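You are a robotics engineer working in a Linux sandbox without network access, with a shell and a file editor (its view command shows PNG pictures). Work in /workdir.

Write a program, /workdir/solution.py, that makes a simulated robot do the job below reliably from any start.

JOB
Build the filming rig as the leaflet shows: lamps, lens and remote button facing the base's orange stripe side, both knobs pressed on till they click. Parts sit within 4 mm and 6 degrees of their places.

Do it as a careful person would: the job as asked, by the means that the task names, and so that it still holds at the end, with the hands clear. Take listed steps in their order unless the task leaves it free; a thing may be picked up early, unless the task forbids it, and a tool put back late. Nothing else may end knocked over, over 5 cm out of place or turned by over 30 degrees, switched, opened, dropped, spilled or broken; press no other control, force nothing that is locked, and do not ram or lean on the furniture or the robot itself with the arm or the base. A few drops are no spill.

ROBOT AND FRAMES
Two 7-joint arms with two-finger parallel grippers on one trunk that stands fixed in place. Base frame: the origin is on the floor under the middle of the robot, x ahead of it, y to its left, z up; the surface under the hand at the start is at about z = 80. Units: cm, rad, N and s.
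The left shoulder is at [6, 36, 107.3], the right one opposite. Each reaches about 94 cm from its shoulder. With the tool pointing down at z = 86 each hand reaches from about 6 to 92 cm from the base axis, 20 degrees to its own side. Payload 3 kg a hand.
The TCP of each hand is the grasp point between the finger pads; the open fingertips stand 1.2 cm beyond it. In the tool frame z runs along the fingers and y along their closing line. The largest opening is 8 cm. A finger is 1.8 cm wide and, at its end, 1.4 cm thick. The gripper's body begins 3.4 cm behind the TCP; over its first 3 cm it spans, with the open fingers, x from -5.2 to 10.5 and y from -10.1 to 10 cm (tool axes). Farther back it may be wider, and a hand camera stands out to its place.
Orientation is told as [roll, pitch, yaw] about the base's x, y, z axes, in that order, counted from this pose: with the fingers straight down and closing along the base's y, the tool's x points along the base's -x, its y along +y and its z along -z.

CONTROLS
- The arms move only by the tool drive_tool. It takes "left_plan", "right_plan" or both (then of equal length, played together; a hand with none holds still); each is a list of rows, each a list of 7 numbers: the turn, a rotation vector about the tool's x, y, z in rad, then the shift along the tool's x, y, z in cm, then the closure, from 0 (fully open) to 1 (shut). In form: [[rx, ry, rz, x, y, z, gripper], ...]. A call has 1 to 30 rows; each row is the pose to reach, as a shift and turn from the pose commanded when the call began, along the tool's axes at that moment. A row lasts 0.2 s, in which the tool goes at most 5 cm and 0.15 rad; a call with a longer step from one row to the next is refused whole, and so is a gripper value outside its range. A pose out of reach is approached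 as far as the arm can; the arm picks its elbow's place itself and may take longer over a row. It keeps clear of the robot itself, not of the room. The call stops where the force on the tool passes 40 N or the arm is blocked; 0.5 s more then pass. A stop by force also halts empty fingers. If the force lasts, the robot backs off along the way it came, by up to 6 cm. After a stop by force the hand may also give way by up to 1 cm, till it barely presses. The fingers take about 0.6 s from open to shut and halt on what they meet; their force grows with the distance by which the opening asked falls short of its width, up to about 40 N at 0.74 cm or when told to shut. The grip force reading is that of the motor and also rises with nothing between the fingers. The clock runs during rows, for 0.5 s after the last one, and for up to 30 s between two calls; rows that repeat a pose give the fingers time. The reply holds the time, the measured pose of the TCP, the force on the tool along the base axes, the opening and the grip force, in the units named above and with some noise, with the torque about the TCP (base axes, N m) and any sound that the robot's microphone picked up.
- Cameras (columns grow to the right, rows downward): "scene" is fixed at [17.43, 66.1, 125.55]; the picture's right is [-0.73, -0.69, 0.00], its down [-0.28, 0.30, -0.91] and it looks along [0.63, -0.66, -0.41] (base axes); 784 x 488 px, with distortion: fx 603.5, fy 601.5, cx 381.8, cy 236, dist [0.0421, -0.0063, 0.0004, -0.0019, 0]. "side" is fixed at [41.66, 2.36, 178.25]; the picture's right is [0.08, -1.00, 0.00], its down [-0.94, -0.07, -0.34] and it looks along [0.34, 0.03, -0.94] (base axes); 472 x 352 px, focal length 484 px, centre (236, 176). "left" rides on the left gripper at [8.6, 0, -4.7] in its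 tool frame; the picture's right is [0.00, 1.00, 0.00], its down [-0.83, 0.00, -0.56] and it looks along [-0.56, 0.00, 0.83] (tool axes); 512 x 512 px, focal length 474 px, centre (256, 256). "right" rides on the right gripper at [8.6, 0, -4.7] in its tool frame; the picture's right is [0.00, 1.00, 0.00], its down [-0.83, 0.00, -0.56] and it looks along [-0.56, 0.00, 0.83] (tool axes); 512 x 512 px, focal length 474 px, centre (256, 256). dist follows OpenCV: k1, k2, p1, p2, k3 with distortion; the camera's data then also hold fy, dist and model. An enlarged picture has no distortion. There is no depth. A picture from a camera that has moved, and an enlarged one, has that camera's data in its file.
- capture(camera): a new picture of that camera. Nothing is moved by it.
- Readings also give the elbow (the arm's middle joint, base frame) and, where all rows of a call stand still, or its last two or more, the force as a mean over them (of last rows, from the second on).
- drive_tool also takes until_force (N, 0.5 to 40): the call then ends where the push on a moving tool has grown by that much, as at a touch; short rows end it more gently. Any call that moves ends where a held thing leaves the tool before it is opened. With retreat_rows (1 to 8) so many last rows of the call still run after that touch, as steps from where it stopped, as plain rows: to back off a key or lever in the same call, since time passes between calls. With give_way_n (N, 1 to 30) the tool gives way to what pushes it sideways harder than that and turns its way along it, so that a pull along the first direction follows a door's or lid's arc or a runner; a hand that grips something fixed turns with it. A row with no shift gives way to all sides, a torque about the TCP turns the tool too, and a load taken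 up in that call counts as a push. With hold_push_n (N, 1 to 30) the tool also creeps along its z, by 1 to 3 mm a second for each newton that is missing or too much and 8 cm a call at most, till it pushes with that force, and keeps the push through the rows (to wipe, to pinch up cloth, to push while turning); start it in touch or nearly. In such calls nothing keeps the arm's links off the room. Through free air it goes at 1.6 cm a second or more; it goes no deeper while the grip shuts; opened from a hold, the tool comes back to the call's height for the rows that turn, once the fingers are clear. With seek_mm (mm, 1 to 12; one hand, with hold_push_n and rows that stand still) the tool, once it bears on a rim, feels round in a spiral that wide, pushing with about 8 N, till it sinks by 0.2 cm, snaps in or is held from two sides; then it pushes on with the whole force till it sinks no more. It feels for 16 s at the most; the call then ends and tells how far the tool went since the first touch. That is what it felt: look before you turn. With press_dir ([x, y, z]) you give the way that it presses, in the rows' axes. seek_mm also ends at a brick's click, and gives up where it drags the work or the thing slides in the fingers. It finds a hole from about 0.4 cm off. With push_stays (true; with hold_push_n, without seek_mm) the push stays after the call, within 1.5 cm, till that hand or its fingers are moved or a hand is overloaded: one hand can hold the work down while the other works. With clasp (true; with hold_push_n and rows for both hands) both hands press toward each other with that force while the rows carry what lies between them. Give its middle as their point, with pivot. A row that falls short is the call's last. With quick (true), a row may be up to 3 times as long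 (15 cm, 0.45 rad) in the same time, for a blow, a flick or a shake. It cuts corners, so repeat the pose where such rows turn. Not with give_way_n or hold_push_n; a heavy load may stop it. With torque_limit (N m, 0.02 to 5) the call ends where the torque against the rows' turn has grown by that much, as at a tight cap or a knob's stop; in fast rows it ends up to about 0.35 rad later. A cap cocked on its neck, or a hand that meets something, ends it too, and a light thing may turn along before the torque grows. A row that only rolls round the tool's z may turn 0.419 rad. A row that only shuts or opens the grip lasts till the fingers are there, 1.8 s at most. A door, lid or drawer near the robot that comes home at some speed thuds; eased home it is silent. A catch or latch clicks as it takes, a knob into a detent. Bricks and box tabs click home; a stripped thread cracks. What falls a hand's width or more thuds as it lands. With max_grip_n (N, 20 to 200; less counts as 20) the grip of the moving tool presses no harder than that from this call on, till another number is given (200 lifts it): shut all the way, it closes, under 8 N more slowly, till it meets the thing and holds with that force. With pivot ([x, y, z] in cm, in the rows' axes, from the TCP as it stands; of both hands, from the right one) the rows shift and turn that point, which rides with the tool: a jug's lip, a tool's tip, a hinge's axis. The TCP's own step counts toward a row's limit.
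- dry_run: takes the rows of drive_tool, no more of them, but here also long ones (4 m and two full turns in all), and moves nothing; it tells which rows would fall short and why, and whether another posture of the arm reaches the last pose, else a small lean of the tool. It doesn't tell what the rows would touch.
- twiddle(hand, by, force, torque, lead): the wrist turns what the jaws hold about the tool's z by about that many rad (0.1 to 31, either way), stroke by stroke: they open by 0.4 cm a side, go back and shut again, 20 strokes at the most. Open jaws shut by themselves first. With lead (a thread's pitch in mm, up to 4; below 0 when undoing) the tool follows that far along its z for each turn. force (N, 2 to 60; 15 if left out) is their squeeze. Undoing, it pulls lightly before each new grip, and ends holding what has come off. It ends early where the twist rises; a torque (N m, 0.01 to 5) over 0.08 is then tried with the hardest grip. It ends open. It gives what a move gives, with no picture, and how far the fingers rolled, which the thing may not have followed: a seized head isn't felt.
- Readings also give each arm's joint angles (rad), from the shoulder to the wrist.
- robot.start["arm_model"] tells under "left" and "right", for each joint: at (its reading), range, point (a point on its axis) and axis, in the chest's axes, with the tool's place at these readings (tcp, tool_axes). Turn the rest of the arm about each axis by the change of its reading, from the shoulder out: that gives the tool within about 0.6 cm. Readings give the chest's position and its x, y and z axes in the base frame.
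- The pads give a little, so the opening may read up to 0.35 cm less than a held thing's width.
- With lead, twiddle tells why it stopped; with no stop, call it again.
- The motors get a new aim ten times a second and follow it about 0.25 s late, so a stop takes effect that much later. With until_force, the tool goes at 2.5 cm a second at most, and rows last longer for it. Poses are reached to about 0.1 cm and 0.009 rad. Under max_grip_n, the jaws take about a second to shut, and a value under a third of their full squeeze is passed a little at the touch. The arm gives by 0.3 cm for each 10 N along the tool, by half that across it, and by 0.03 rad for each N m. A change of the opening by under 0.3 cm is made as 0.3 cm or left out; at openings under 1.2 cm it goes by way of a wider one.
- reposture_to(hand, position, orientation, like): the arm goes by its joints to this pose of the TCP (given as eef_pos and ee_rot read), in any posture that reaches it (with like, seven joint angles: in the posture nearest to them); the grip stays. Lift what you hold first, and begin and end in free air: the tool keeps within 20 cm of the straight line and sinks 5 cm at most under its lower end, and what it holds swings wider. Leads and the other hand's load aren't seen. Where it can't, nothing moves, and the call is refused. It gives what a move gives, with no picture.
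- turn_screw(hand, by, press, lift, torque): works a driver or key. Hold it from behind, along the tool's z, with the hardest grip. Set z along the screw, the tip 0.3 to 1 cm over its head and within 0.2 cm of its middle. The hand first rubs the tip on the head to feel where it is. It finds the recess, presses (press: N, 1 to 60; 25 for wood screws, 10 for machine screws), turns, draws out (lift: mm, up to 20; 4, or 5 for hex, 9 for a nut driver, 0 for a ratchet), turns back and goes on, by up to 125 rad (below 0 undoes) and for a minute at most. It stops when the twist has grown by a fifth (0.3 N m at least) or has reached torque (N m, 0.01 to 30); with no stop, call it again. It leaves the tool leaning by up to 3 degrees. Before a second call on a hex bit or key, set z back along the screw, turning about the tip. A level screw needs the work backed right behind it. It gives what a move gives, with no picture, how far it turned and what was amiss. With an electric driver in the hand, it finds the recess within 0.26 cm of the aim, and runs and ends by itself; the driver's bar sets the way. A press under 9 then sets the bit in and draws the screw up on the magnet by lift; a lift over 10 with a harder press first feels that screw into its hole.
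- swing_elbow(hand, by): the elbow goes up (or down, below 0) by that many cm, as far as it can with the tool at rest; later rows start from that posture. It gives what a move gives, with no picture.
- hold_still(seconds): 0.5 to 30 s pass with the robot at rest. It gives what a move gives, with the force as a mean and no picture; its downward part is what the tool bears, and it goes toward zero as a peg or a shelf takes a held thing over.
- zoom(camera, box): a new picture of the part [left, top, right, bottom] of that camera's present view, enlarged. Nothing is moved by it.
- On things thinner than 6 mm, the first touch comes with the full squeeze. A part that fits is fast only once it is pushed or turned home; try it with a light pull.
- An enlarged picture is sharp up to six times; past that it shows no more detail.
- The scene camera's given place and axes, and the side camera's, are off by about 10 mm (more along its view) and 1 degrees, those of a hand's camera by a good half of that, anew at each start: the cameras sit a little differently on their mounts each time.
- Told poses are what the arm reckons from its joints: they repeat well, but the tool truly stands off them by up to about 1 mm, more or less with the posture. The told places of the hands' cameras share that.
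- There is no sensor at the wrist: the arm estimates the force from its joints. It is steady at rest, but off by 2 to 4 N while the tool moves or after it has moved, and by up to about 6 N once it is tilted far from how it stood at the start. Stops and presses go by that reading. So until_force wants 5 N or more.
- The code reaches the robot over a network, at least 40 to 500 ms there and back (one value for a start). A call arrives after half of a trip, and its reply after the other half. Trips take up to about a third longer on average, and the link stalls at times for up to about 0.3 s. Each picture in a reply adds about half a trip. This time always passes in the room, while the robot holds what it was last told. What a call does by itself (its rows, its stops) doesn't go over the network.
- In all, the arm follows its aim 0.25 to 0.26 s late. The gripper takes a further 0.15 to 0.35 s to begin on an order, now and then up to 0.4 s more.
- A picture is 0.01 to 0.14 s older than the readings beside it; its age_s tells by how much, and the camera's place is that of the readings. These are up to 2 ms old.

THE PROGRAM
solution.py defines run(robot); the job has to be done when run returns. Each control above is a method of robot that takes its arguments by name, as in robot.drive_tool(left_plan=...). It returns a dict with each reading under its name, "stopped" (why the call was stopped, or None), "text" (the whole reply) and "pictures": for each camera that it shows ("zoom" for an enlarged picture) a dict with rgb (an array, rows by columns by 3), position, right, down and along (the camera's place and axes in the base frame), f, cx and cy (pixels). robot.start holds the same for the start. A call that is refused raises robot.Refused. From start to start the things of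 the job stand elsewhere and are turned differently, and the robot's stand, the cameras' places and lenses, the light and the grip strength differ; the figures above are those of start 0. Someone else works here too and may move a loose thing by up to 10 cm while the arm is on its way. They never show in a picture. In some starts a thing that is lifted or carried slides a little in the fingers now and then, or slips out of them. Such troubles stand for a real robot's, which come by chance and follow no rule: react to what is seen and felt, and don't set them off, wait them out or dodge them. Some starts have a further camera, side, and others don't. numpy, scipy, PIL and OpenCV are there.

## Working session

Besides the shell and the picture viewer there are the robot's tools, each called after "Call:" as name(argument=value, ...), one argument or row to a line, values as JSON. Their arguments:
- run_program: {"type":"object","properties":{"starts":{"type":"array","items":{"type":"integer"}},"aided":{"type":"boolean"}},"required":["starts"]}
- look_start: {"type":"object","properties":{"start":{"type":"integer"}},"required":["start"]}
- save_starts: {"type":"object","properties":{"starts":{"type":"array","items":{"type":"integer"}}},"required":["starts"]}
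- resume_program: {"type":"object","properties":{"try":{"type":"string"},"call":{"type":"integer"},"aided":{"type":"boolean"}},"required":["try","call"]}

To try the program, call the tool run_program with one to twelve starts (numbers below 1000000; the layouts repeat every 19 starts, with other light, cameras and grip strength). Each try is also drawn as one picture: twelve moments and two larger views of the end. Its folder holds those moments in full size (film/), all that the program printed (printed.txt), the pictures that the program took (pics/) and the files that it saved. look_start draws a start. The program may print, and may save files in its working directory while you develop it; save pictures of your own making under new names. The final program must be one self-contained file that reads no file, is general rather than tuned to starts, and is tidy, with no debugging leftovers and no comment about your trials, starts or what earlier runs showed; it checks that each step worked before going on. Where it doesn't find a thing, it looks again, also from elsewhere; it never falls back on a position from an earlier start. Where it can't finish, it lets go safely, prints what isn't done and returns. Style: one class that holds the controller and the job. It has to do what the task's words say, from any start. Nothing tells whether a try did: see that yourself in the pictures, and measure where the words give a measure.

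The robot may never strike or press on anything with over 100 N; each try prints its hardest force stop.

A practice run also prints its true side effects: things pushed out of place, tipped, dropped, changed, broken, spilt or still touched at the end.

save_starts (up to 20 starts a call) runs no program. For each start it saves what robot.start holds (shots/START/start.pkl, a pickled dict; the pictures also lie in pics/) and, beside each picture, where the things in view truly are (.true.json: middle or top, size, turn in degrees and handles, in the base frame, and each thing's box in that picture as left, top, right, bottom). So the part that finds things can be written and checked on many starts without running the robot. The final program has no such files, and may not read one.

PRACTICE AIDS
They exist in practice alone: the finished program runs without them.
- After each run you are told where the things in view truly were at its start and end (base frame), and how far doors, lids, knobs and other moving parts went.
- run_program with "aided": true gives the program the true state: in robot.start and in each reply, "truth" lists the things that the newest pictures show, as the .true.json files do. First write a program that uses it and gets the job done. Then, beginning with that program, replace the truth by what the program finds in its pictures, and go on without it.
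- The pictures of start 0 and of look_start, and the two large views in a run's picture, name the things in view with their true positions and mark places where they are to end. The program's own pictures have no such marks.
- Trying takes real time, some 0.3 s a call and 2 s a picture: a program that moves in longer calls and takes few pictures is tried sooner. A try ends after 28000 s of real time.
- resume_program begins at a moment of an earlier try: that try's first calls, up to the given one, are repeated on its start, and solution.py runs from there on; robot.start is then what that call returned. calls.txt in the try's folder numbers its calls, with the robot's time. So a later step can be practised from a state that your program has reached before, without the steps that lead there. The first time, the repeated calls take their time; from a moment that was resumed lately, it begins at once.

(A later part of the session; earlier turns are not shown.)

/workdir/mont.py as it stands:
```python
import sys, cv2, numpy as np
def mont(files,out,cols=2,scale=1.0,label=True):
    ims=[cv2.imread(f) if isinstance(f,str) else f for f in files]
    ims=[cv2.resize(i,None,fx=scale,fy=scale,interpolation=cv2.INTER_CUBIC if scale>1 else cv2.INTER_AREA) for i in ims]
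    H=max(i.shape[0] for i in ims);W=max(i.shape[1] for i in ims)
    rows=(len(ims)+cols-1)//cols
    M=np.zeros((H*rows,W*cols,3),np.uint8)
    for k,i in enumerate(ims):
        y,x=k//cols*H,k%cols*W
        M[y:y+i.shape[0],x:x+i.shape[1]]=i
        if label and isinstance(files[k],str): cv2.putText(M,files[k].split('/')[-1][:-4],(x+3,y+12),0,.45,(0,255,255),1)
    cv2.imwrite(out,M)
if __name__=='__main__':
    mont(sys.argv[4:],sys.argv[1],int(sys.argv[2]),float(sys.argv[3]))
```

```bash
cd /workdir; grep -n -E "PLAN|DONE|EXC|FOUND|INSPECT|survey" runs/010_start13/trace.txt | cut -c1-230; echo; awk '/PLAN windshield/{f=1} f' runs/010_start13/trace.txt | cut -c1-250 | head -110
```

```text
27:[  43.2 c26] survey cpu 75 floor 80.529 mat [76.397  5.015 80.528] eyes [ 0.046 -0.207 -0.393 -0.007 -0.002 -0.001] [-0.143  0.116 -0.19  -0.003  0.005 -0.002]
48:[  75.7 c28] PLAN microphone left cost 1.1 w1.8  [0.  0.  5.9] [ 4. -6.] 23 2.5 -> [-3. -6.] -30 9.9 cpu 0.2
72:[  98.4 c42] DONE microphone [ 0.1  -0.07 -0.06] [-0.1 -0.9 -0. ] abs [74.72 10.55 85.8 ] [-0.  -0.8 -0. ]
74:[ 102.2 c44] PLAN remote right cost 1.0 w3  [0.  0.  4.2] [-1. -2.] -1 15.5 -> [0. 0.] 0 3.4 cpu 0.1
101:[ 124.0 c59] DONE remote [-0.01 -0.03  0.01] [ 0.1  0.6 -0.1] abs [74.68 -0.65 84.8 ] [ 0.   0.7 -0.1]
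102:[ 124.0 c60] PLAN windshield right cost 1.5 w3.4  [0.  0.  2.3] [  9. -12.] 38 6.6 -> [  7. -14.] 30 3.0 cpu 0.1
140:[ 197.9 c83] EXC in insert RuntimeError('the windshield does not go into its seat')
141:[ 197.9 c83] EXC in advance RuntimeError('the windshield does not go into its seat')
144:[ 199.4 c85] PLAN windshield right cost 2.4 w3.4  [-0.704  0.023  2.408] [  7. -13.] 29 2.6 -> [  7. -13.] 30 3.3 cpu 0.0
172:[ 269.9 c102] EXC in insert RuntimeError('the windshield does not go into its seat')
173:[ 269.9 c102] EXC in advance RuntimeError('the windshield does not go into its seat')
176:[ 271.5 c104] PLAN windshield right cost 2.0 w3.4 STATION [56.  5. 80.] [-0.58   0.025  2.579] [  8. -12.] 32 3.6 -> [  6. -10.] 30 19.7 cpu 0.3
221:[ 350.0 c144] EXC in find_again LookupError('the windshield is not to be found')
222:[ 350.0 c144] EXC in advance LookupError('the windshield is not to be found')

[ 124.0 c60] PLAN windshield right cost 1.5 w3.4  [0.  0.  2.3] [  9. -12.] 38 6.6 -> [  7. -14.] 30 3.0 cpu 0.1
[ 124.0 c61] drive r 11  [82.25, -29.14, 89.57] F [-0.5, 1.9, -0.4] w 4.75 
[ 128.0 c62] picture 20
[ 128.0 c62]   obs windshield q0.91 s1.00 d[0.08 0.02 0.06] [-0.2  0.6 -0. ] sd[0.06 0.05 0.06]
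[ 128.0 c63] drive r 2  [83.28, -28.37, 85.22] F [-0.2, -0.5, 0.8] w 4.75 
[ 129.5 c64] drive r 6 {'until_force': 10} [83.81, -28.01, 82.78] F [-0.3, 1.9, 0.2] w 4.75 
[ 131.3 c65] drive r 1  [83.8, -28.02, 82.78] F [-0.3, 2.2, 0.1] w 3.17 
[ 132.5 c66] drive r 2  [83.79, -27.99, 85.23] F [-0.2, 0.7, -1.3] w 3.17 
[ 133.4 c66] < take True
[ 133.4 c67] drive r 15  [74.66, 10.52, 96.19] F [-0.3, 1.0, -0.9] w 3.17 
[ 137.1 c68] picture 21
[ 137.1 c68]   obs windshield q0.66 s0.34 d[0.04 0.02 0.05] [ 0.1 -0.2  0. ] sd[0.1  0.05 0.06]
[ 137.1 c68]   obs windshield q0.94 s0.34 d[ 0.5   0.27 -0.27] [-0.1 -0.  -0. ] sd[0.1  0.06 0.09]
[ 137.1 c68]   obs base q0.82 s0.45 d[-0.03  0.05  0.05] [0.1 0.  0. ] sd[0.02 0.01 0.03]
[ 137.1 c68]   obs microphone q0.87 s0.73 d[-0.08  0.06  0.06] [-0.1  0.2  0. ] sd[0.05 0.03 0.06]
[ 137.1 c69] drive r 4  [74.15, 10.33, 93.05] F [1.7, 1.5, 0.3] w 3.17 
[ 139.3 c70] picture 22
[ 139.3 c70]   obs windshield q0.96 s0.34 d[ 0.02  0.01 -0.01] [-0. -0. -0.] sd[0.07 0.04 0.05]
[ 139.3 c70]   obs microphone q0.77 s0.62 d[-0.02 -0.01 -0.02] [ 0.   0.1 -0. ] sd[0.05 0.03 0.06]
[ 139.3 c71] drive r 17 {'until_force': 8} [74.14, 10.3, 91.62] F [-0.8, 1.5, 2.4] w 3.31 stopped in row 9 (right hand): the force on the tool changed by as muc
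[ 142.2 c72] drive r 2 {'hold_push_n': 10, 'seek_mm': 3, 'press_dir': [0.2608239205140332, 0.0038634067219440993, 0.9653786596856412]} [74.04, 10.06, 90.84] F [-1.0, 1.0, 0.8] w 3.31 stopped in row 2 (right hand): it sank and bears again, or is held 
[ 150.9 c73] drive r 3  [73.98, 10.08, 93.04] F [1.1, 2.4, -0.3] w 3.31 
[ 152.1 c74] drive r 3  [74.07, 10.34, 93.04] F [-0.1, 0.4, 0.3] w 3.31 
[ 153.2 c75] picture 23
[ 153.2 c75]   obs windshield q0.65 s0.37 d[0.12 0.08 0.17] [ 0.4 -0.5  0. ] sd[0.1  0.05 0.06]
[ 153.2 c75]   obs windshield q0.74 s0.45 d[0.44 0.24 0.17] [ 4.6 -8.2  0. ] sd[0.13 0.07 0.13]
[ 153.2 c75]   obs windshield q0.69 s0.76 d[1.95 1.11 0.03] [ 29.8 -51.7   0.2] sd[0.17 0.1  0.11]
[ 153.2 c75]   obs microphone q0.79 s0.66 d[ 0.03 -0.03  0.01] [ 0.1  0.1 -0. ] sd[0.05 0.03 0.05]
[ 153.2 c76] drive r 17 {'until_force': 8} [74.04, 10.24, 91.74] F [1.1, 2.9, -0.3] w 3.31 stopped in row 7 (right hand): the force on the tool changed by as muc
[ 156.2 c77] drive r 2 {'hold_push_n': 10, 'seek_mm': 4, 'press_dir': [0.2635465323402938, 0.0008892670823120455, 0.9646462742872267]} [74.01, 10.07, 90.86] F [-1.2, 3.2, 6.4] w 3.28  the right tool went since the first touch: [-0.03, -0.2, -0.01]
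[ 174.0 c78] drive r 3  [73.98, 9.91, 92.49] F [0.9, -0.5, -0.1] w 3.28 
[ 175.2 c79] drive r 3  [74.01, 10.11, 92.46] F [-0.5, 0.6, -0.3] w 3.28 
[ 176.4 c80] picture 24
[ 176.4 c80]   obs windshield q0.73 s0.35 d[ 0.02 -0.01  0.02] [-0.1 -0.2 -0.1] sd[0.09 0.05 0.07]
[ 176.4 c80]   obs microphone q0.71 s0.51 d[-0.02  0.04 -0.  ] [-0. -0. -0.] sd[0.05 0.04 0.05]
[ 176.4 c81] drive r 17 {'until_force': 8} [74.06, 10.34, 90.89] F [-0.2, 1.1, 1.6] w 3.28 stopped in row 10 (right hand): the force on the tool changed by as mu
[ 179.5 c82] drive r 2 {'hold_push_n': 10, 'seek_mm': 6, 'press_dir': [0.23832254082692014, 0.006047906762866566, 0.9711672303779014]} [74.33, 10.42, 90.89] F [-4.0, 1.7, 5.9] w 3.28  the right tool went since the first touch: [0.3, 0.11, 0.02]
[ 196.7 c83] drive r 3  [74.51, 10.29, 92.35] F [-0.2, 2.6, 0.2] w 3.28 
[ 197.9 c83] EXC in insert RuntimeError('the windshield does not go into its seat')
[ 197.9 c83] EXC in advance RuntimeError('the windshield does not go into its seat')
[ 197.9 c84] drive r 5 {'until_force': 20} [74.49, 10.29, 94.42] F [0.5, 2.0, -1.0] w 3.28 
[ 199.4 c84] < recover 
[ 199.4 c85] PLAN windshield right cost 2.4 w3.4  [-0.704  0.023  2.408] [  7. -13.] 29 2.6 -> [  7. -13.] 30 3.3 cpu 0.0
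[ 199.4 c86] drive r 3  [74.05, 10.17, 95.95] F [-0.8, 3.0, -1.0] w 3.28 
[ 200.8 c87] picture 25
[ 200.8 c87]   obs windshield q0.73 s0.35 d[-0.02 -0.02 -0.03] [-0.2  0.1 -0. ] sd[0.08 0.05 0.06]
[ 200.8 c87]   obs base q0.82 s0.46 d[ 0.04  0.01 -0.02] [ 0.  0. -0.] sd[0.02 0.01 0.03]
[ 200.8 c87]   obs microphone q0.83 s0.73 d[-0.02  0.01  0.02] [ 0.2  0.2 -0. ] sd[0.05 0.04 0.06]
[ 200.8 c88] drive r 4  [74.16, 10.26, 92.65] F [0.3, 2.7, 1.8] w 3.28 
[ 202.8 c89] picture 26
[ 202.8 c89]   obs windshield q0.74 s0.37 d[ 0.01  0.   -0.01] [ 0.  -0.1  0. ] sd[0.08 0.05 0.06]
[ 202.8 c89]   obs microphone q0.79 s0.57 d[-0.  0.  0.] [-0.   0.1  0. ] sd[0.05 0.03 0.05]
[ 202.8 c90] drive r 17 {'until_force': 8} [74.05, 10.26, 90.9] F [-0.9, 1.6, 0.5] w 3.28 stopped in row 11 (right hand): the force on the tool changed by as mu
[ 206.1 c91] drive r 2 {'hold_push_n': 10, 'seek_mm': 3, 'press_dir': [0.24976793451067278, 0.0025816675395796875, 0.9683022843640042]} [74.01, 10.05, 90.89] F [0.8, 2.7, 7.1] w 3.28  the right tool went since the first touch: [-0.07, -0.25, -0.02]
[ 223.3 c92] drive r 3  [73.92, 9.93, 92.38] F [1.1, 1.2, -0.8] w 3.28 
[ 224.5 c93] drive r 3  [73.94, 10.21, 92.38] F [0.6, 0.1, 0.1] w 3.28 
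[ 225.6 c94] picture 27
[ 225.6 c94]   obs windshield q0.70 s0.35 d[-0.01 -0.01 -0.01] [-0. -0. -0.] sd[0.08 0.05 0.06]
[ 225.6 c94]   obs microphone q0.76 s0.47 d[0.01 0.03 0.01] [-0. -0. -0.] sd[0.05 0.04 0.05]
[ 225.6 c95] drive r 17 {'until_force': 8} [74.11, 10.3, 90.91] F [-0.4, 1.4, 1.1] w 3.28 stopped in row 10 (right hand): the force on the tool changed by as mu
[ 228.8 c96] drive r 2 {'hold_push_n': 10, 'seek_mm': 4, 'press_dir': [0.24462478913878793, -0.007014443547732864, 0.9695924454043585]} [74.12, 10.2, 90.79] F [0.5, 3.3, 6.6] w 3.28  the right tool went since the first touch: [-0.01, -0.14, -0.1]
[ 246.0 c97] drive r 3  [74.01, 10.08, 92.47] F [-1.0, 0.3, -1.7] w 3.28 
[ 247.1 c98] drive r 3  [74.03, 10.32, 92.47] F [-1.5, 1.0, -1.2] w 3.28 
[ 248.3 c99] picture 28
[ 248.3 c99]   obs windshield q0.67 s0.37 d[-0.04 -0.02 -0.04] [-0.1  0.2  0. ] sd[0.08 0.06 0.07]
[ 248.3 c99]   obs windshield q0.83 s0.35 d[ 0.03  0.03 -0.08] [ 1.7 -2.7 -0. ] sd[0.22 0.15 0.21]
[ 248.3 c99]   obs microphone q0.51 s0.46 d[-0. -0.  0.] [-0.1 -0.   0. ] sd[0.06 0.04 0.07]
[ 248.3 c100] drive r 17 {'until_force': 8} [74.13, 10.27, 90.88] F [-1.7, 0.9, -0.2] w 3.28 stopped in row 11 (right hand): the force on the tool changed by as mu
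[ 251.6 c101] drive r 2 {'hold_push_n': 10, 'seek_mm': 6, 'press_dir': [0.24571540610863926, -0.010220623098298366, 0.9692881296386561]} [74.15, 9.75, 90.57] F [5.0, 10.0, 6.4] w 3.24  the right tool went since the first touch: [-0.02, -0.54, -0.3]
[ 268.8 c102] drive r 3  [74.0, 9.35, 92.45] F [0.5, -0.1, -1.4] w 3.2 
[ 269.9 c102] EXC in insert RuntimeError('the windshield does not go into its seat')
[ 269.9 c102] EXC in advance RuntimeError('the windshield does not go into its seat')
[ 269.9 c103] drive r 5 {'until_force': 20} [74.05, 9.39, 94.38] F [-0.4, 2.3, -2.7] w 3.2 
[ 271.5 c103] < recover 
[ 271.5 c104] PLAN windshield right cost 2.0 w3.4 STATION [56.  5. 80.] [-0.58   0.025  2.579] [  8. -12.] 32 3.6 -> [  6. -10.] 30 19.7 cpu 0.3
[ 271.5 c105] drive r 11  [55.66, 4.28, 85.2] F [0.2, 0.2, 0.2] w 3.2 
[ 274.7 c106] picture 29
[ 274.7 c106]   obs windshield q0.72 s0.37 d[-0.02  0.   -0.02] [0.1 0.  0. ] sd[0.08 0.05 0.06]
[ 274.7 c107] drive r 1  [55.79, 4.46, 84.01] F [-0.8, 0.7, 0.5] w 3.2 
[ 275.9 c108] drive r 8 {'until_force': 6} [55.86, 4.49, 82.52] F [1.9, 1.6, 0.3] w 3.2 stopped in row 7 (right hand): the force on the tool changed by as muc
[ 277.9 c109] drive r 1  [55.86, 4.48, 82.52] F [1.9, 1.4, 0.1] w 4.61 
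[ 279.1 c110] drive r 6  [54.69, 3.86, 89.45] F [0.7, 1.7, -0.3] w 4.61 
[ 280.9 c111] picture 30
[ 280.9 c111]   obs windshield q0.00 s1.00 d[-0.    0.01  0.  ] [-0. -0.  0.] sd[0.14 0.14 0.15]
[ 280.9 c111]   obs windshield q0.00 s1.00 d[-0.   -0.03  0.03] [-0.1  0.1  0. ] sd[0.32 0.21 0.41]
[ 280.9 c111] < stand 
[ 280.9 c112] drive r 13  [39.64, -44.86, 114.1] F [0.9, 1.4, -0.3] w 4.61 
[ 284.6 c113] drive l 10  [45.63, 13.52, 108.56] F [0.9, 0.6, 0.0] w 7.99 
[ 287.2 c114] picture 31
[ 287.2 c115] drive l 12  [44.39, -2.28, 108.45] F [1.5, 0.5, 0.7] w 7.99 
[ 290.5 c116] picture 32
[ 290.5 c117] drive l 11  [42.37, 11.82, 108.47] F [0.9, 0.2, 0.8] w 7.99 
[ 295.2 c118] picture 33
[ 295.2 c119] drive l 11  [42.54, -2.01, 108.47] F [1.2, -0.1, 0.7] w 7.99 
[ 298.3 c120] picture 34
[ 298.3 c121] drive l 11  [64.4, 11.82, 108.46] F [1.3, -1.2, 0.3] w 7.99 
[ 301.6 c122] picture 35
[ 301.6 c123] drive l 11  [64.52, -2.0, 108.46] F [1.4, -0.6, 0.5] w 7.99 
[ 304.8 c124] picture 36
[ 304.8 c125] drive l 12  [39.87, 44.89, 113.89] F [1.8, -0.6, 0.1] w 7.99 
[ 313.4 c126] drive r 7  [42.39, -29.97, 108.76] F [0.3, 0.7, 1.1] w 7.99  heard: thud, thud
[ 315.4 c127] picture 37
[ 315.4 c128] drive r 11  [42.24, -16.33, 108.79] F [-0.4, -0.4, -1.3] w 7.99 
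[ 318.6 c129] picture 38
[ 318.6 c130] drive r 7  [39.93, -44.99, 113.93] F [-0.5, 2.6, 0.1] w 7.99 
[ 322.0 c131] drive l 7  [42.28, 39.81, 108.31] F [1.3, -1.6, -0.9] w 7.99 
[ 324.0 c132] picture 39
[ 324.0 c133] drive l 11  [42.49, 25.92, 108.4] F [1.5, -0.3, -0.3] w 7.99 
[ 327.1 c134] picture 40
[ 327.1 c135] drive l 5  [40.0, 44.95, 113.92] F [0.4, 0.3, -0.6] w 7.99 
```

```bash
cd /workdir; python3 dev/off.py 010_start13 "20 21 22 23 24 28 29 30 37" v/a.png 1.1 3
```

```text
(no output)
```

View /workdir/v/a.png

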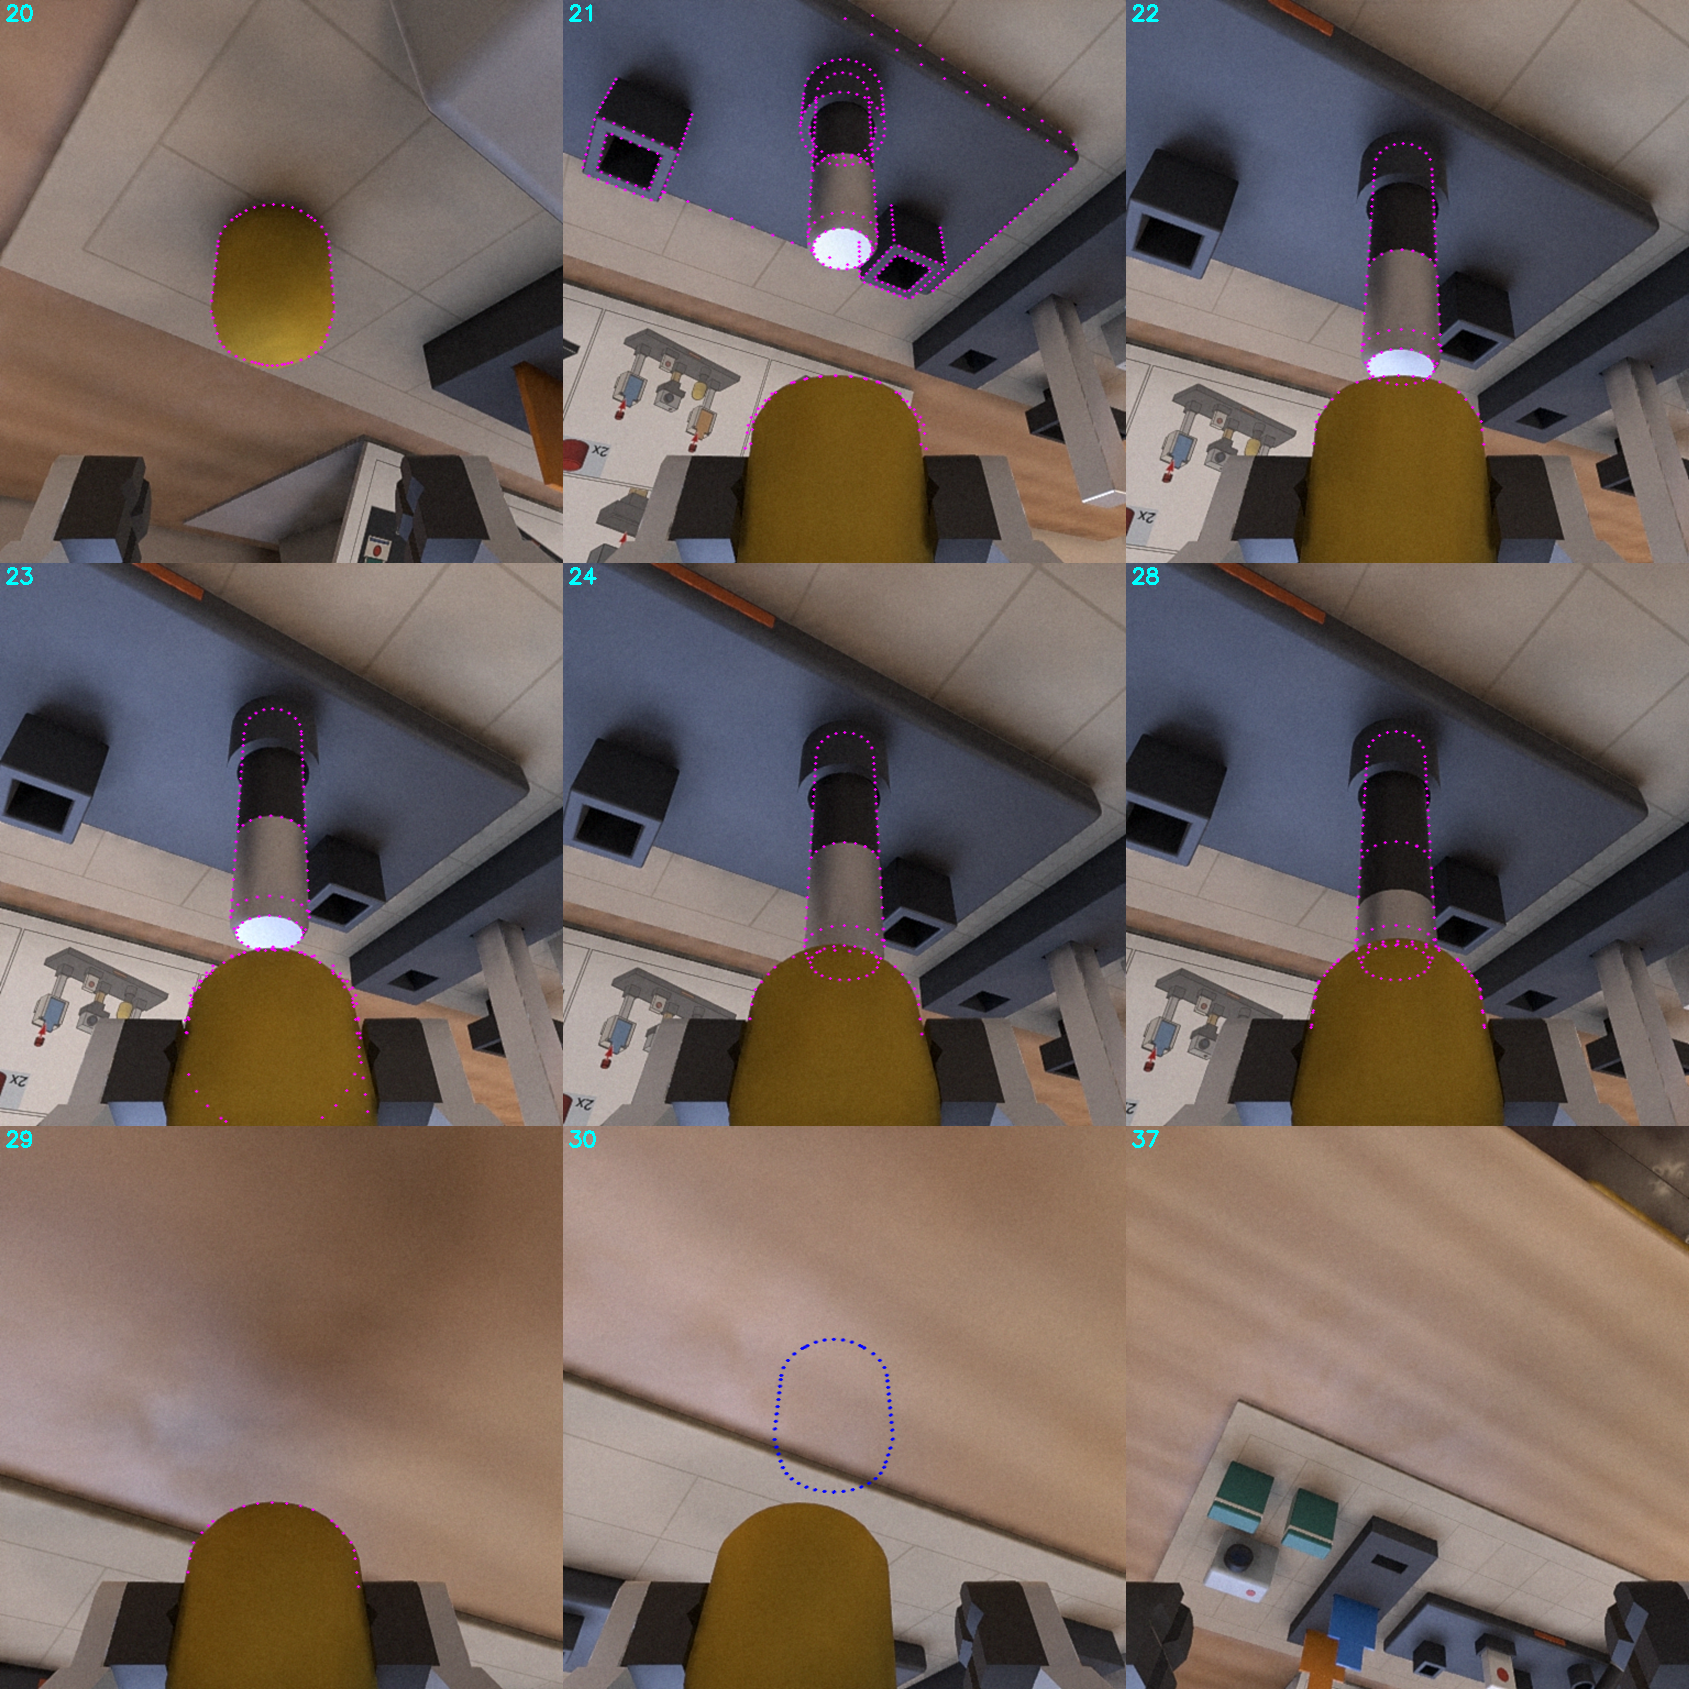

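```bash
cd /workdir; for r in 010_start3 010_start14 010_start18 009_start3 009_start13 009_start14 008_start3 008_start14; do echo == $r; awk '/PLAN windshield/{f=1} f{print} /DONE windshield/{if(f)exit}' runs/$r/trace.txt | grep -E "PLAN|obs wind|drive r 1 |until_force': 8|seek" | cut -c1-170 | head -14; done
```

```text
== 010_start3
[ 137.5 c59] PLAN windshield right cost 0.7 w3.4  [0.  0.  2.3] [-0. -0.] -16 12.2 -> [-0.  0.] 90 5.6 cpu 0.1
[ 142.5 c61]   obs windshield q0.99 s1.00 d[-0.02  0.03  0.  ] [0.1 0.5 0. ] sd[0.05 0.02 0.08]
[ 146.8 c64] drive r 1  [73.91, -28.12, 82.74] F [-0.3, -1.4, -1.2] w 3.16 
[ 155.5 c67]   obs windshield q0.94 s0.42 d[ 0.   -0.08 -0.01] [-0.3 -0.1  0. ] sd[0.02 0.07 0.06]
[ 158.6 c69]   obs windshield q0.96 s0.42 d[ 0.    0.   -0.01] [ 0.1 -0.1 -0. ] sd[0.02 0.07 0.06]
[ 158.6 c70] drive r 17 {'until_force': 8} [64.73, 10.67, 88.83] F [-1.2, -1.4, -0.4] w 3.24 stopped in row 17 (right hand): the force on the tool changed by as mu
[ 164.1 c71] drive r 1  [64.72, 10.61, 88.79] F [-1.1, -0.9, -1.0] w 4.64 
[ 167.7 c73]   obs windshield q0.98 s1.00 d[ 0.06 -0.09  0.01] [-0.1  0.5 -0. ] sd[0.02 0.05 0.08]
== 010_start14
[ 134.7 c60] PLAN windshield right cost 0.7 w3.4  [0.  0.  2.3] [-0. -0.] -24 7.8 -> [-1. -0.] 0 4.6 cpu 0.2
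[ 139.2 c62]   obs windshield q0.99 s1.00 d[ 0.03 -0.01 -0.02] [ 0.   0.5 -0. ] sd[0.05 0.03 0.08]
[ 143.0 c65] drive r 1  [78.73, -33.03, 82.76] F [2.7, 0.2, 0.1] w 3.18 
[ 149.2 c68]   obs windshield q0.59 s0.34 d[ 0.02 -0.    0.  ] [-0.  -0.1  0. ] sd[0.09 0.04 0.09]
[ 149.2 c68]   obs windshield q0.88 s0.50 d[ 0.53 -0.01 -0.26] [ -0.1 -11.3   0.1] sd[0.07 0.02 0.1 ]
[ 149.2 c69] PLAN windshield right cost 0.8 w3.4  [-0.021  0.008  2.62 ] [-1. -0.] 0 3.9 -> [-12.  -0.] 90 2.3 cpu 0.0
[ 154.4 c71]   obs windshield q0.87 s0.41 d[ 0.01 -0.03 -0.02] [-0.1 -0.1 -0. ] sd[0.02 0.06 0.08]
[ 157.0 c73]   obs windshield q0.88 s0.41 d[-0.    0.01  0.  ] [ 0.1  0.  -0. ] sd[0.02 0.06 0.08]
[ 157.0 c74] drive r 17 {'until_force': 8} [69.69, 5.75, 91.8] F [1.7, -0.1, -0.1] w 3.15 stopped in row 8 (right hand): the force on the tool changed by as muc
[ 160.1 c75] drive r 2 {'hold_push_n': 10, 'seek_mm': 3, 'press_dir': [-0.1956686635059403, -0.0011811182900833017, 0.9806693525667911]} [69.51, 6.15, 88.11] F [1.1, -0.8
[ 178.1 c76] drive r 1  [69.5, 6.15, 88.1] F [0.7, -0.4, 0.5] w 4.62 
[ 181.2 c78]   obs windshield q0.40 s0.98 d[0.1  0.04 0.1 ] [-0.7  1.5  0. ] sd[0.03 0.07 0.17]
[ 181.2 c78]   obs windshield q0.99 s1.00 d[ 0.26 -0.47  1.18] [-0.4  0.8 -0. ] sd[0.02 0.04 0.1 ]
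== 010_start18
[ 144.2 c59] PLAN windshield right cost 0.7 w3.4  [0.  0.  2.3] [-0. -0.] -19 12.8 -> [-0. -0.] 0 8.7 cpu 0.1
[ 149.3 c61]   obs windshield q0.99 s1.00 d[0.05 0.02 0.03] [-0.1  0.4  0. ] sd[0.05 0.02 0.07]
[ 153.9 c64] drive r 1  [73.84, -33.1, 82.78] F [0.1, -0.3, 0.2] w 3.1 
[ 160.8 c67]   obs windshield q0.71 s0.32 d[-0.02 -0.   -0.03] [-0. -0.  0.] sd[0.1  0.03 0.08]
[ 164.1 c69]   obs windshield q0.70 s0.32 d[ 0.01 -0.   -0.01] [-0.  -0.1  0. ] sd[0.1  0.04 0.09]
[ 164.1 c70] drive r 17 {'until_force': 8} [64.76, 5.6, 88.93] F [-0.4, -0.1, 0.5] w 3.26 stopped in row 17 (right hand): the force on the tool changed by as mu
[ 169.8 c71] drive r 1  [64.68, 5.54, 88.91] F [0.2, 0.6, -0.7] w 4.55 
[ 173.3 c73]   obs windshield q0.97 s1.00 d[-0.02 -0.08 -0.07] [0.3 0.2 0. ] sd[0.05 0.02 0.07]
== 009_start3
[ 146.2 c61] PLAN windshield right cost 0.6 w3.4  [0.  0.  2.3] [-0. -0.] 51 12.2 -> [-0.  0.] 90 5.6 cpu 0.5
[ 151.8 c63]   obs windshield q0.99 s1.00 d[-0.05 -0.07 -0.01] [-0.2  0.2 -0. ] sd[0.04 0.04 0.08]
[ 156.2 c66] drive r 1  [73.88, -28.1, 82.76] F [-1.4, -1.4, 0.4] w 3.05 
[ 163.0 c69]   obs windshield q0.89 s0.36 d[0.   0.06 0.02] [ 0.3 -0.1 -0. ] sd[0.02 0.09 0.08]
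[ 166.0 c71]   obs windshield q0.88 s0.36 d[-0.    0.02 -0.01] [ 0.2 -0.1 -0. ] sd[0.02 0.09 0.07]
[ 166.0 c72] drive r 18 {'until_force': 8} [64.68, 10.54, 88.82] F [-1.5, -0.4, 0.5] w 3.21 stopped in row 18 (right hand): the force on the tool changed by as mu
[ 173.8 c74] drive r 1  [64.85, 10.44, 88.83] F [0.9, 0.2, -1.3] w 4.59 
[ 177.3 c76]   obs windshield q0.02 s1.00 d[ 0.05  0.   -0.07] [-0.1  0.7  0. ] sd[0.04 0.08 0.12]
== 009_start13
[ 126.1 c61] PLAN windshield right cost 1.5 w3.4  [0.  0.  2.3] [ -9. -12.] -35 6.2 -> [  7. -14.] 30 2.9 cpu 0.4
[ 130.3 c63]   obs windshield q0.88 s1.00 d[ 0.06 -0.06  0.03] [ 0.1  0.4 -0. ] sd[0.07 0.05 0.06]
[ 133.5 c66] drive r 1  [83.7, -28.04, 82.79] F [0.1, 1.2, 0.0] w 3.17 
[ 139.8 c69]   obs windshield q0.73 s0.32 d[0.04 0.02 0.09] [ 0.  -0.2 -0. ] sd[0.13 0.06 0.07]
[ 141.8 c71]   obs windshield q0.63 s0.32 d[ 0.02  0.01 -0.  ] [ 0.2 -0.3  0. ] sd[0.13 0.07 0.08]
[ 141.8 c72] drive r 18 {'until_force': 8} [74.63, 10.6, 88.85] F [0.1, 2.3, 1.2] w 3.35 stopped in row 18 (right hand): the force on the tool changed by as mu
[ 148.7 c74] drive r 1  [74.58, 10.59, 88.81] F [-0.6, 0.9, -1.4] w 4.57 
[ 151.6 c76]   obs windshield q0.89 s1.00 d[-0.04  0.05  0.06] [0.3 0.1 0. ] sd[0.05 0.03 0.05]
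== 009_start14
[ 132.7 c61] PLAN windshield right cost 0.6 w3.4  [0.  0.  2.3] [-0. -0.] -17 7.8 -> [-1. -0.] 0 4.6 cpu 0.4
[ 137.6 c63]   obs windshield q0.99 s1.00 d[ 0.06 -0.02 -0.03] [-0.   0.4 -0. ] sd[0.05 0.02 0.08]
[ 141.3 c66] drive r 1  [78.86, -33.02, 82.76] F [2.0, 0.0, -0.1] w 3.15 
[ 147.5 c69]   obs windshield q0.78 s0.34 d[-0.03 -0.   -0.04] [-0.   0.1 -0. ] sd[0.12 0.03 0.11]
[ 149.9 c71]   obs windshield q0.80 s0.34 d[ 0.01 -0.   -0.01] [-0.  -0.1  0. ] sd[0.12 0.03 0.11]
[ 149.9 c72] drive r 18 {'until_force': 8} [69.7, 5.68, 88.91] F [0.7, 0.3, 1.2] w 3.26 stopped in row 18 (right hand): the force on the tool changed by as mu
[ 157.1 c74] drive r 1  [69.59, 5.58, 88.92] F [0.4, 0.3, 0.1] w 4.66 
[ 160.1 c76]   obs windshield q0.95 s1.00 d[ 0.01 -0.01 -0.05] [ 0.1  0.5 -0. ] sd[0.05 0.02 0.08]
== 008_start3
[ 145.3 c61] PLAN windshield right cost 1.0 w3.4  [0.  0.  2.3] [-5. -5.] -40 13.8 -> [7. 0.] 90 7.2 cpu 0.5
[ 151.1 c63]   obs windshield q0.97 s1.00 d[0.   0.04 0.01] [0.1 0.3 0. ] sd[0.05 0.05 0.07]
[ 155.5 c66] drive r 1  [73.87, -28.01, 82.8] F [-1.0, -0.7, -0.3] w 3.24 
[ 166.2 c70]   obs windshield q0.70 s0.39 d[-0.01  0.04 -0.03] [ 0.3 -0.  -0. ] sd[0.04 0.12 0.09]
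[ 169.2 c72]   obs windshield q0.78 s0.39 d[ 0.01  0.06 -0.04] [ 0.4 -0.2 -0. ] sd[0.03 0.11 0.08]
[ 169.2 c73] drive r 18 {'until_force': 8} [64.72, 10.49, 88.88] F [-1.1, -0.4, 1.0] w 3.35 stopped in row 18 (right hand): the force on the tool changed by as mu
[ 177.1 c75] drive r 1  [64.77, 10.4, 88.86] F [-1.2, -0.3, -0.3] w 4.64 
[ 180.7 c77]   obs windshield q0.91 s1.00 d[ 0.03 -0.11  0.  ] [0.6 0.3 0. ] sd[0.02 0.06 0.07]
== 008_start14
[ 132.6 c61] PLAN windshield right cost 0.7 w3.4  [0.  0.  2.3] [-4. -6.] -35 9.7 -> [-1. -8.] 0 6.8 cpu 0.4
[ 138.8 c63]   obs windshield q0.97 s1.00 d[0.06 0.02 0.01] [0.1 0.2 0. ] sd[0.05 0.04 0.07]
[ 142.7 c66] drive r 1  [78.75, -32.97, 82.71] F [1.7, -0.2, 0.6] w 3.22 
[ 150.0 c69]   obs windshield q0.60 s0.29 d[ 0.07 -0.    0.06] [-0.  -0.3  0. ] sd[0.13 0.04 0.1 ]
[ 152.6 c71]   obs windshield q0.63 s0.29 d[ 0.02 -0.   -0.  ] [ 0.  -0.2  0. ] sd[0.13 0.04 0.1 ]
[ 152.6 c72] drive r 18 {'until_force': 8} [69.62, 5.72, 88.83] F [1.0, -0.9, 2.3] w 3.37 stopped in row 18 (right hand): the force on the tool changed by as mu
[ 159.6 c74] drive r 1  [69.53, 5.65, 88.79] F [0.7, -0.3, 1.6] w 4.59 
[ 162.8 c76]   obs windshield q0.92 s1.00 d[ 0.04 -0.04 -0.03] [ 0.1  0.5 -0. ] sd[0.05 0.02 0.07]
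```

```bash
cd /workdir; for r in 010_start14 010_start18; do echo == $r; grep -n -E "PLAN|DONE|EXC in [^a]|FOUND|INSPECT|survey" runs/$r/trace.txt | cut -c1-200; done
```

```text
== 010_start14
27:[  46.7 c26] survey cpu 83 floor 80.46 mat [71.357  0.063 80.461] eyes [-0.402  0.552 -0.011  0.     0.001 -0.001] [-0.423  0.095 -0.261  0.005 -0.007 -0.006]
48:[  79.8 c28] PLAN microphone left cost 0.7 w1.8  [0.  0.  5.9] [0. 1.] -24 4.3 -> [-0.  0.] -30 10.1 cpu 0.3
72:[ 103.3 c42] DONE microphone [ 0.03 -0.05 -0.01] [-0.5 -0.5 -0. ] abs [69.69  5.56 85.75] [-0.4 -0.5  0. ]
74:[ 107.5 c44] PLAN remote right cost 1.1 w3  [0.  0.  4.2] [-1. -1.] 0 21.4 -> [0. 0.] 0 10.1 cpu 0.2
99:[ 134.7 c59] DONE remote [-0.04 -0.01  0.09] [ 0.2 -0.3  0.1] abs [69.59 -5.6  84.81] [ 0.  -0.2  0.1]
100:[ 134.7 c60] PLAN windshield right cost 0.7 w3.4  [0.  0.  2.3] [-0. -0.] -24 7.8 -> [-1. -0.] 0 4.6 cpu 0.2
116:[ 149.2 c69] PLAN windshield right cost 0.8 w3.4  [-0.021  0.008  2.62 ] [-1. -0.] 0 3.9 -> [-12.  -0.] 90 2.3 cpu 0.0
136:[ 181.2 c78] DONE windshield [ 0.08  0.02 -0.05] [-0.   0.4 -0. ] abs [69.82  5.69 88.75] [-0.2  0.3  0.1]
137:[ 181.2 c79] PLAN right post right cost 0.8 w1.58  [0.  0.  9.3] [7. 0.] 91 2.6 -> [-0. -7.] 0 10.2 cpu 0.4
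161:[ 205.8 c93] DONE right post [0.06 0.02 0.03] [ 0.3 -0.7 -0.1] abs [ 74.02 -10.99  87.68] [ 0.2 -0.7 -0. ]
163:[ 209.7 c95] PLAN short post left cost 0.9 w1.58  [0.  0.  5.9] [-0. -7.] 0 18.9 -> [-7. -0.] -90 4.9 cpu 0.3
187:[ 233.7 c109] DONE short post [-0.02 -0.12 -0.03] [-1.   0.1 -0.8] abs [74.1  -0.01 85.58] [-1.1  0.1 -0.8]
188:[ 233.7 c110] PLAN left post left cost 0.5 w1.58  [0.  0.  9.3] [0. 0.] 1 10.5 -> [-0.  0.] 0 8.0 cpu 0.2
212:[ 256.6 c124] DONE left post [ 0.03  0.03 -0.06] [ 0.1 -0.  -0.5] abs [74.1  10.98 87.61] [ 0.  -0.  -0.5]
213:[ 256.6 c125] PLAN cradle left cost 1.1 w6.2  [0.  0.  3.4] [0. 1.] 0 4.4 -> [-1.  0.] -1 3.8 cpu 0.4
240:[ 281.2 c139] DONE cradle [ 0.07 -0.01 -0.06] [1.2 0.2 0.2] abs [74.12 -0.01 89.01] [-0.   0.1 -0.4]
242:[ 286.4 c141] PLAN camera right cost 1.7 w5.38  [0.  0.  3.4] [0. 0.] 0 16.2 -> [-0.  0.] 0 3.3 cpu 0.2
269:[ 308.6 c155] DONE camera [ 0.05 -0.01  0.01] [-0.1 -0.2 -0.1] abs [73.73  0.05 91.87] [-0.1  0.2 -0.6]
271:[ 314.2 c157] PLAN right lamp left cost 1.4 w5.6  [0. 0. 5.] [ -0. -15.] 0 28.8 -> [  0. -16.] 0 2.0 cpu 0.5
299:[ 339.1 c171] DONE right lamp [-0.03 -0.04 -0.01] [-0.2  0.6  0.1] abs [ 74.69 -11.06  94.44] [-0.1  0.  -0.1]
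300:[ 339.1 c172] PLAN left lamp left cost 0.5 w5.6  [0. 0. 5.] [ 0. -0.] 0 14.0 -> [ 0. -0.] 0 7.6 cpu 0.3
373:[ 375.4 c191] INSPECTED open ['left post', 'camera', 'left lamp'] lost []
375:[ 375.4 c192] PLAN left post left cost 30.1 w1.58 STATION [51.  0. 80.] [0.  0.  9.3] [-13. -29.] -1 21.5 -> [-5. -5.] -45 25.2 cpu 0.7
381:[ 385.9 c195] PLAN left post left cost 30.7 w1.58 STATION [51.  0. 80.] [0.  0.  9.3] [ -9. -41.] 0 23.4 -> [-11. -11.] -45 27.9 cpu 0.5
391:[ 397.4 c202] EXC in take RuntimeError('the fingers missed the long post')
424:[ 407.9 c207] INSPECTED open ['windshield', 'left post', 'camera'] lost ['lamp']
460:[ 541.9 c241] FOUND lamp [90.19 17.63 83.16] [ 74.  -67.3  69.9] cpu 122
461:[ 541.9 c241] EXC in plan RuntimeError('no grasp brings the windshield to its place')
487:[ 582.6 c246] INSPECTED open ['remote', 'windshield', 'right post'] lost ['remote', 'long post']
494:[ 595.1 c251] FOUND remote [69.57 -5.6  84.84] [ 0.5 -1.4  0.2] cpu 5
504:[ 623.8 c260] FOUND long post [ 84.89 -28.68  82.57] [80.7 31.3 30.4] cpu 14
507:[ 634.4 c263] PLAN remote right cost 9.5 w3  [-0.88  0.    4.2 ] [  1. -57.] 180 21.6 -> [  0. -58.] 180 22.5 cpu 0.3
534:[ 659.6 c279] EXC in insert RuntimeError('the remote or the base is not where it was')
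556:[ 682.6 c287] INSPECTED open ['microphone', 'remote', 'windshield'] lost ['cradle']
591:[ 782.6 c320] FOUND cradle [ 28.31 -27.03  84.44] [123.8   6.2 124.3] cpu 75
592:[ 782.6 c320] EXC in plan RuntimeError('no grasp brings the microphone to its place')
606:[ 823.3 c325] INSPECTED open ['microphone', 'remote', 'windshield'] lost ['short post']
642:[ 930.8 c359] EXC in find_again LookupError('the short post is not to be found')
== 010_start18
27:[  55.4 c26] survey cpu 80 floor 80.449 mat [66.428 -0.065 80.449] eyes [ 0.582 -0.507  0.624  0.002  0.006  0.008] [ 0.293  0.016  0.015 -0.002  0.001 -0.006]
48:[  88.4 c28] PLAN microphone left cost 0.7 w1.8  [0.  0.  5.9] [-1.  0.] -13 9.7 -> [-0.  0.] -30 14.6 cpu 0.3
72:[ 114.5 c42] DONE microphone [ 0.02 -0.03 -0.01] [-0.3 -0.3  0. ] abs [64.72  5.63 85.72] [-0.4 -0.1 -0. ]
74:[ 119.2 c44] PLAN remote right cost 1.1 w3  [0.  0.  4.2] [-0. -0.] -1 26.0 -> [-0.  0.] 0 14.5 cpu 0.2
98:[ 144.2 c58] DONE remote [0.05 0.01 0.02] [ 0.2 -0.8  0.2] abs [64.67 -5.72 84.72] [ 0.  -0.7  0.2]
99:[ 144.2 c59] PLAN windshield right cost 0.7 w3.4  [0.  0.  2.3] [-0. -0.] -19 12.8 -> [-0. -0.] 0 8.7 cpu 0.1
125:[ 173.3 c73] DONE windshield [ 0.05  0.05 -0.09] [ 0.1 -0.2  0. ] abs [64.72  5.51 88.62] [-0.1 -0.3 -0.1]
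126:[ 173.3 c74] PLAN right post right cost 0.6 w1.58  [0.  0.  9.3] [-0.  0.] 89 4.3 -> [-0.  0.] 0 12.6 cpu 0.6
150:[ 203.8 c88] DONE right post [-0.02  0.06  0.03] [ 0.3 -0.3 -0.3] abs [ 69.05 -11.11  87.65] [ 0.2 -0.2 -0.3]
152:[ 208.4 c90] PLAN short post left cost 1.0 w1.58  [0.  0.  5.9] [-0. -7.] 0 23.7 -> [-7.  0.] -90 9.2 cpu 0.3
176:[ 236.4 c104] DONE short post [-0.01 -0.    0.01] [-0.2  0.3 -0.8] abs [69.17 -0.02 85.59] [-0.3  0.5 -0.8]
177:[ 236.4 c105] PLAN left post left cost 0.5 w1.58  [0.  0.  9.3] [-0.  0.] 1 15.3 -> [-0.  0.] 0 12.5 cpu 0.2
201:[ 263.6 c119] DONE left post [-0.02  0.    0.04] [ 0.1 -0.4 -0.1] abs [69.03 11.02 87.67] [-0.  -0.3 -0.2]
202:[ 263.6 c120] PLAN cradle left cost 0.9 w6.2  [0. 0. 3.] [0. 7.] 0 7.2 -> [-0.  7.] -1 5.6 cpu 0.5
229:[ 292.4 c134] DONE cradle [ 0.08 -0.03  0.01] [0.1 0.1 0.6] abs [69.15  0.03 89.02] [-0.1  0.2 -0.3]
231:[ 298.2 c136] PLAN camera right cost 1.2 w5.38  [0.  0.  3.4] [-0.  0.] 0 21.3 -> [-0.  0.] 0 7.6 cpu 0.2
257:[ 324.2 c150] DONE camera [ 0.05  0.01 -0.06] [ 0.2 -0.   0.3] abs [68.79 -0.11 91.8 ] [0.1 0.3 0.1]
259:[ 330.3 c152] PLAN right lamp left cost 0.7 w5.6  [0. 0. 5.] [-0. -7.] 0 31.3 -> [ 0. -7.] 0 3.5 cpu 0.5
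286:[ 358.7 c166] DONE right lamp [ 0.04  0.   -0.07] [-0.3  0.5  0.2] abs [ 69.7  -10.96  94.42] [-0.1  0.1 -0. ]
287:[ 358.7 c167] PLAN left lamp left cost 0.5 w5.6  [0. 0. 5.] [-0.  0.] 0 19.0 -> [ 0. -0.] 0 12.4 cpu 0.2
314:[ 388.0 c181] DONE left lamp [ 0.07 -0.   -0.09] [-0.2  0.4  0.3] abs [69.73 10.99 94.38] [-0.1  0.2 -0. ]
316:[ 393.4 c183] PLAN right battery right cost 1.3 w3.8  [-0.7  0.   4.3] [-0.  0.] 1 28.9 -> [-0.  0.] 0 9.6 cpu 0.6
343:[ 421.5 c197] DONE right battery [-0.02  0.05  0.2 ] [-0.1 -2.   0.1] abs [ 71.36 -11.07  94.06] [-0.1  0.2  0.1]
345:[ 426.4 c199] PLAN left battery left cost 1.3 w3.8  [0.7 0.  4.3] [ 0. -0.] -74 12.8 -> [-0.  0.] 0 9.4 cpu 0.4
373:[ 456.5 c213] DONE left battery [-0.04 -0.03  0.12] [-0.2  1.5  0.7] abs [71.63 10.95 93.49] [-0.5  3.3 -0.3]
375:[ 462.4 c215] PLAN orange filter right cost 4.0 w0.3  [0.  0.8 7.9] [34.  4.] 89 13.0 -> [27.  1.] 88 2.1 cpu 0.9
391:[ 478.5 c224] PLAN orange filter right cost 6.3 w0.3 STATION blue filter [0.003 0.826 7.9  ] [ 0. -0.] 88 16.1 -> [31.  2.] 89 13.8 cpu 0.5
412:[ 497.6 c233] EXC in plan RuntimeError('no grasp brings the orange filter to its place')
464:[ 513.2 c239] INSPECTED open ['right post', 'left post', 'cradle'] lost ['long post', 'long post', 'cradle', 'camera', 'lamp', 'lamp', 'battery', 'battery', 'orange filter']
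474:[ 547.8 c247] FOUND long post [ 81.38 -15.61  80.76] [ 64.6  77.8 -73.6] cpu 17
506:[ 658.3 c278] EXC in find_again LookupError('the cradle is not to be found')
```

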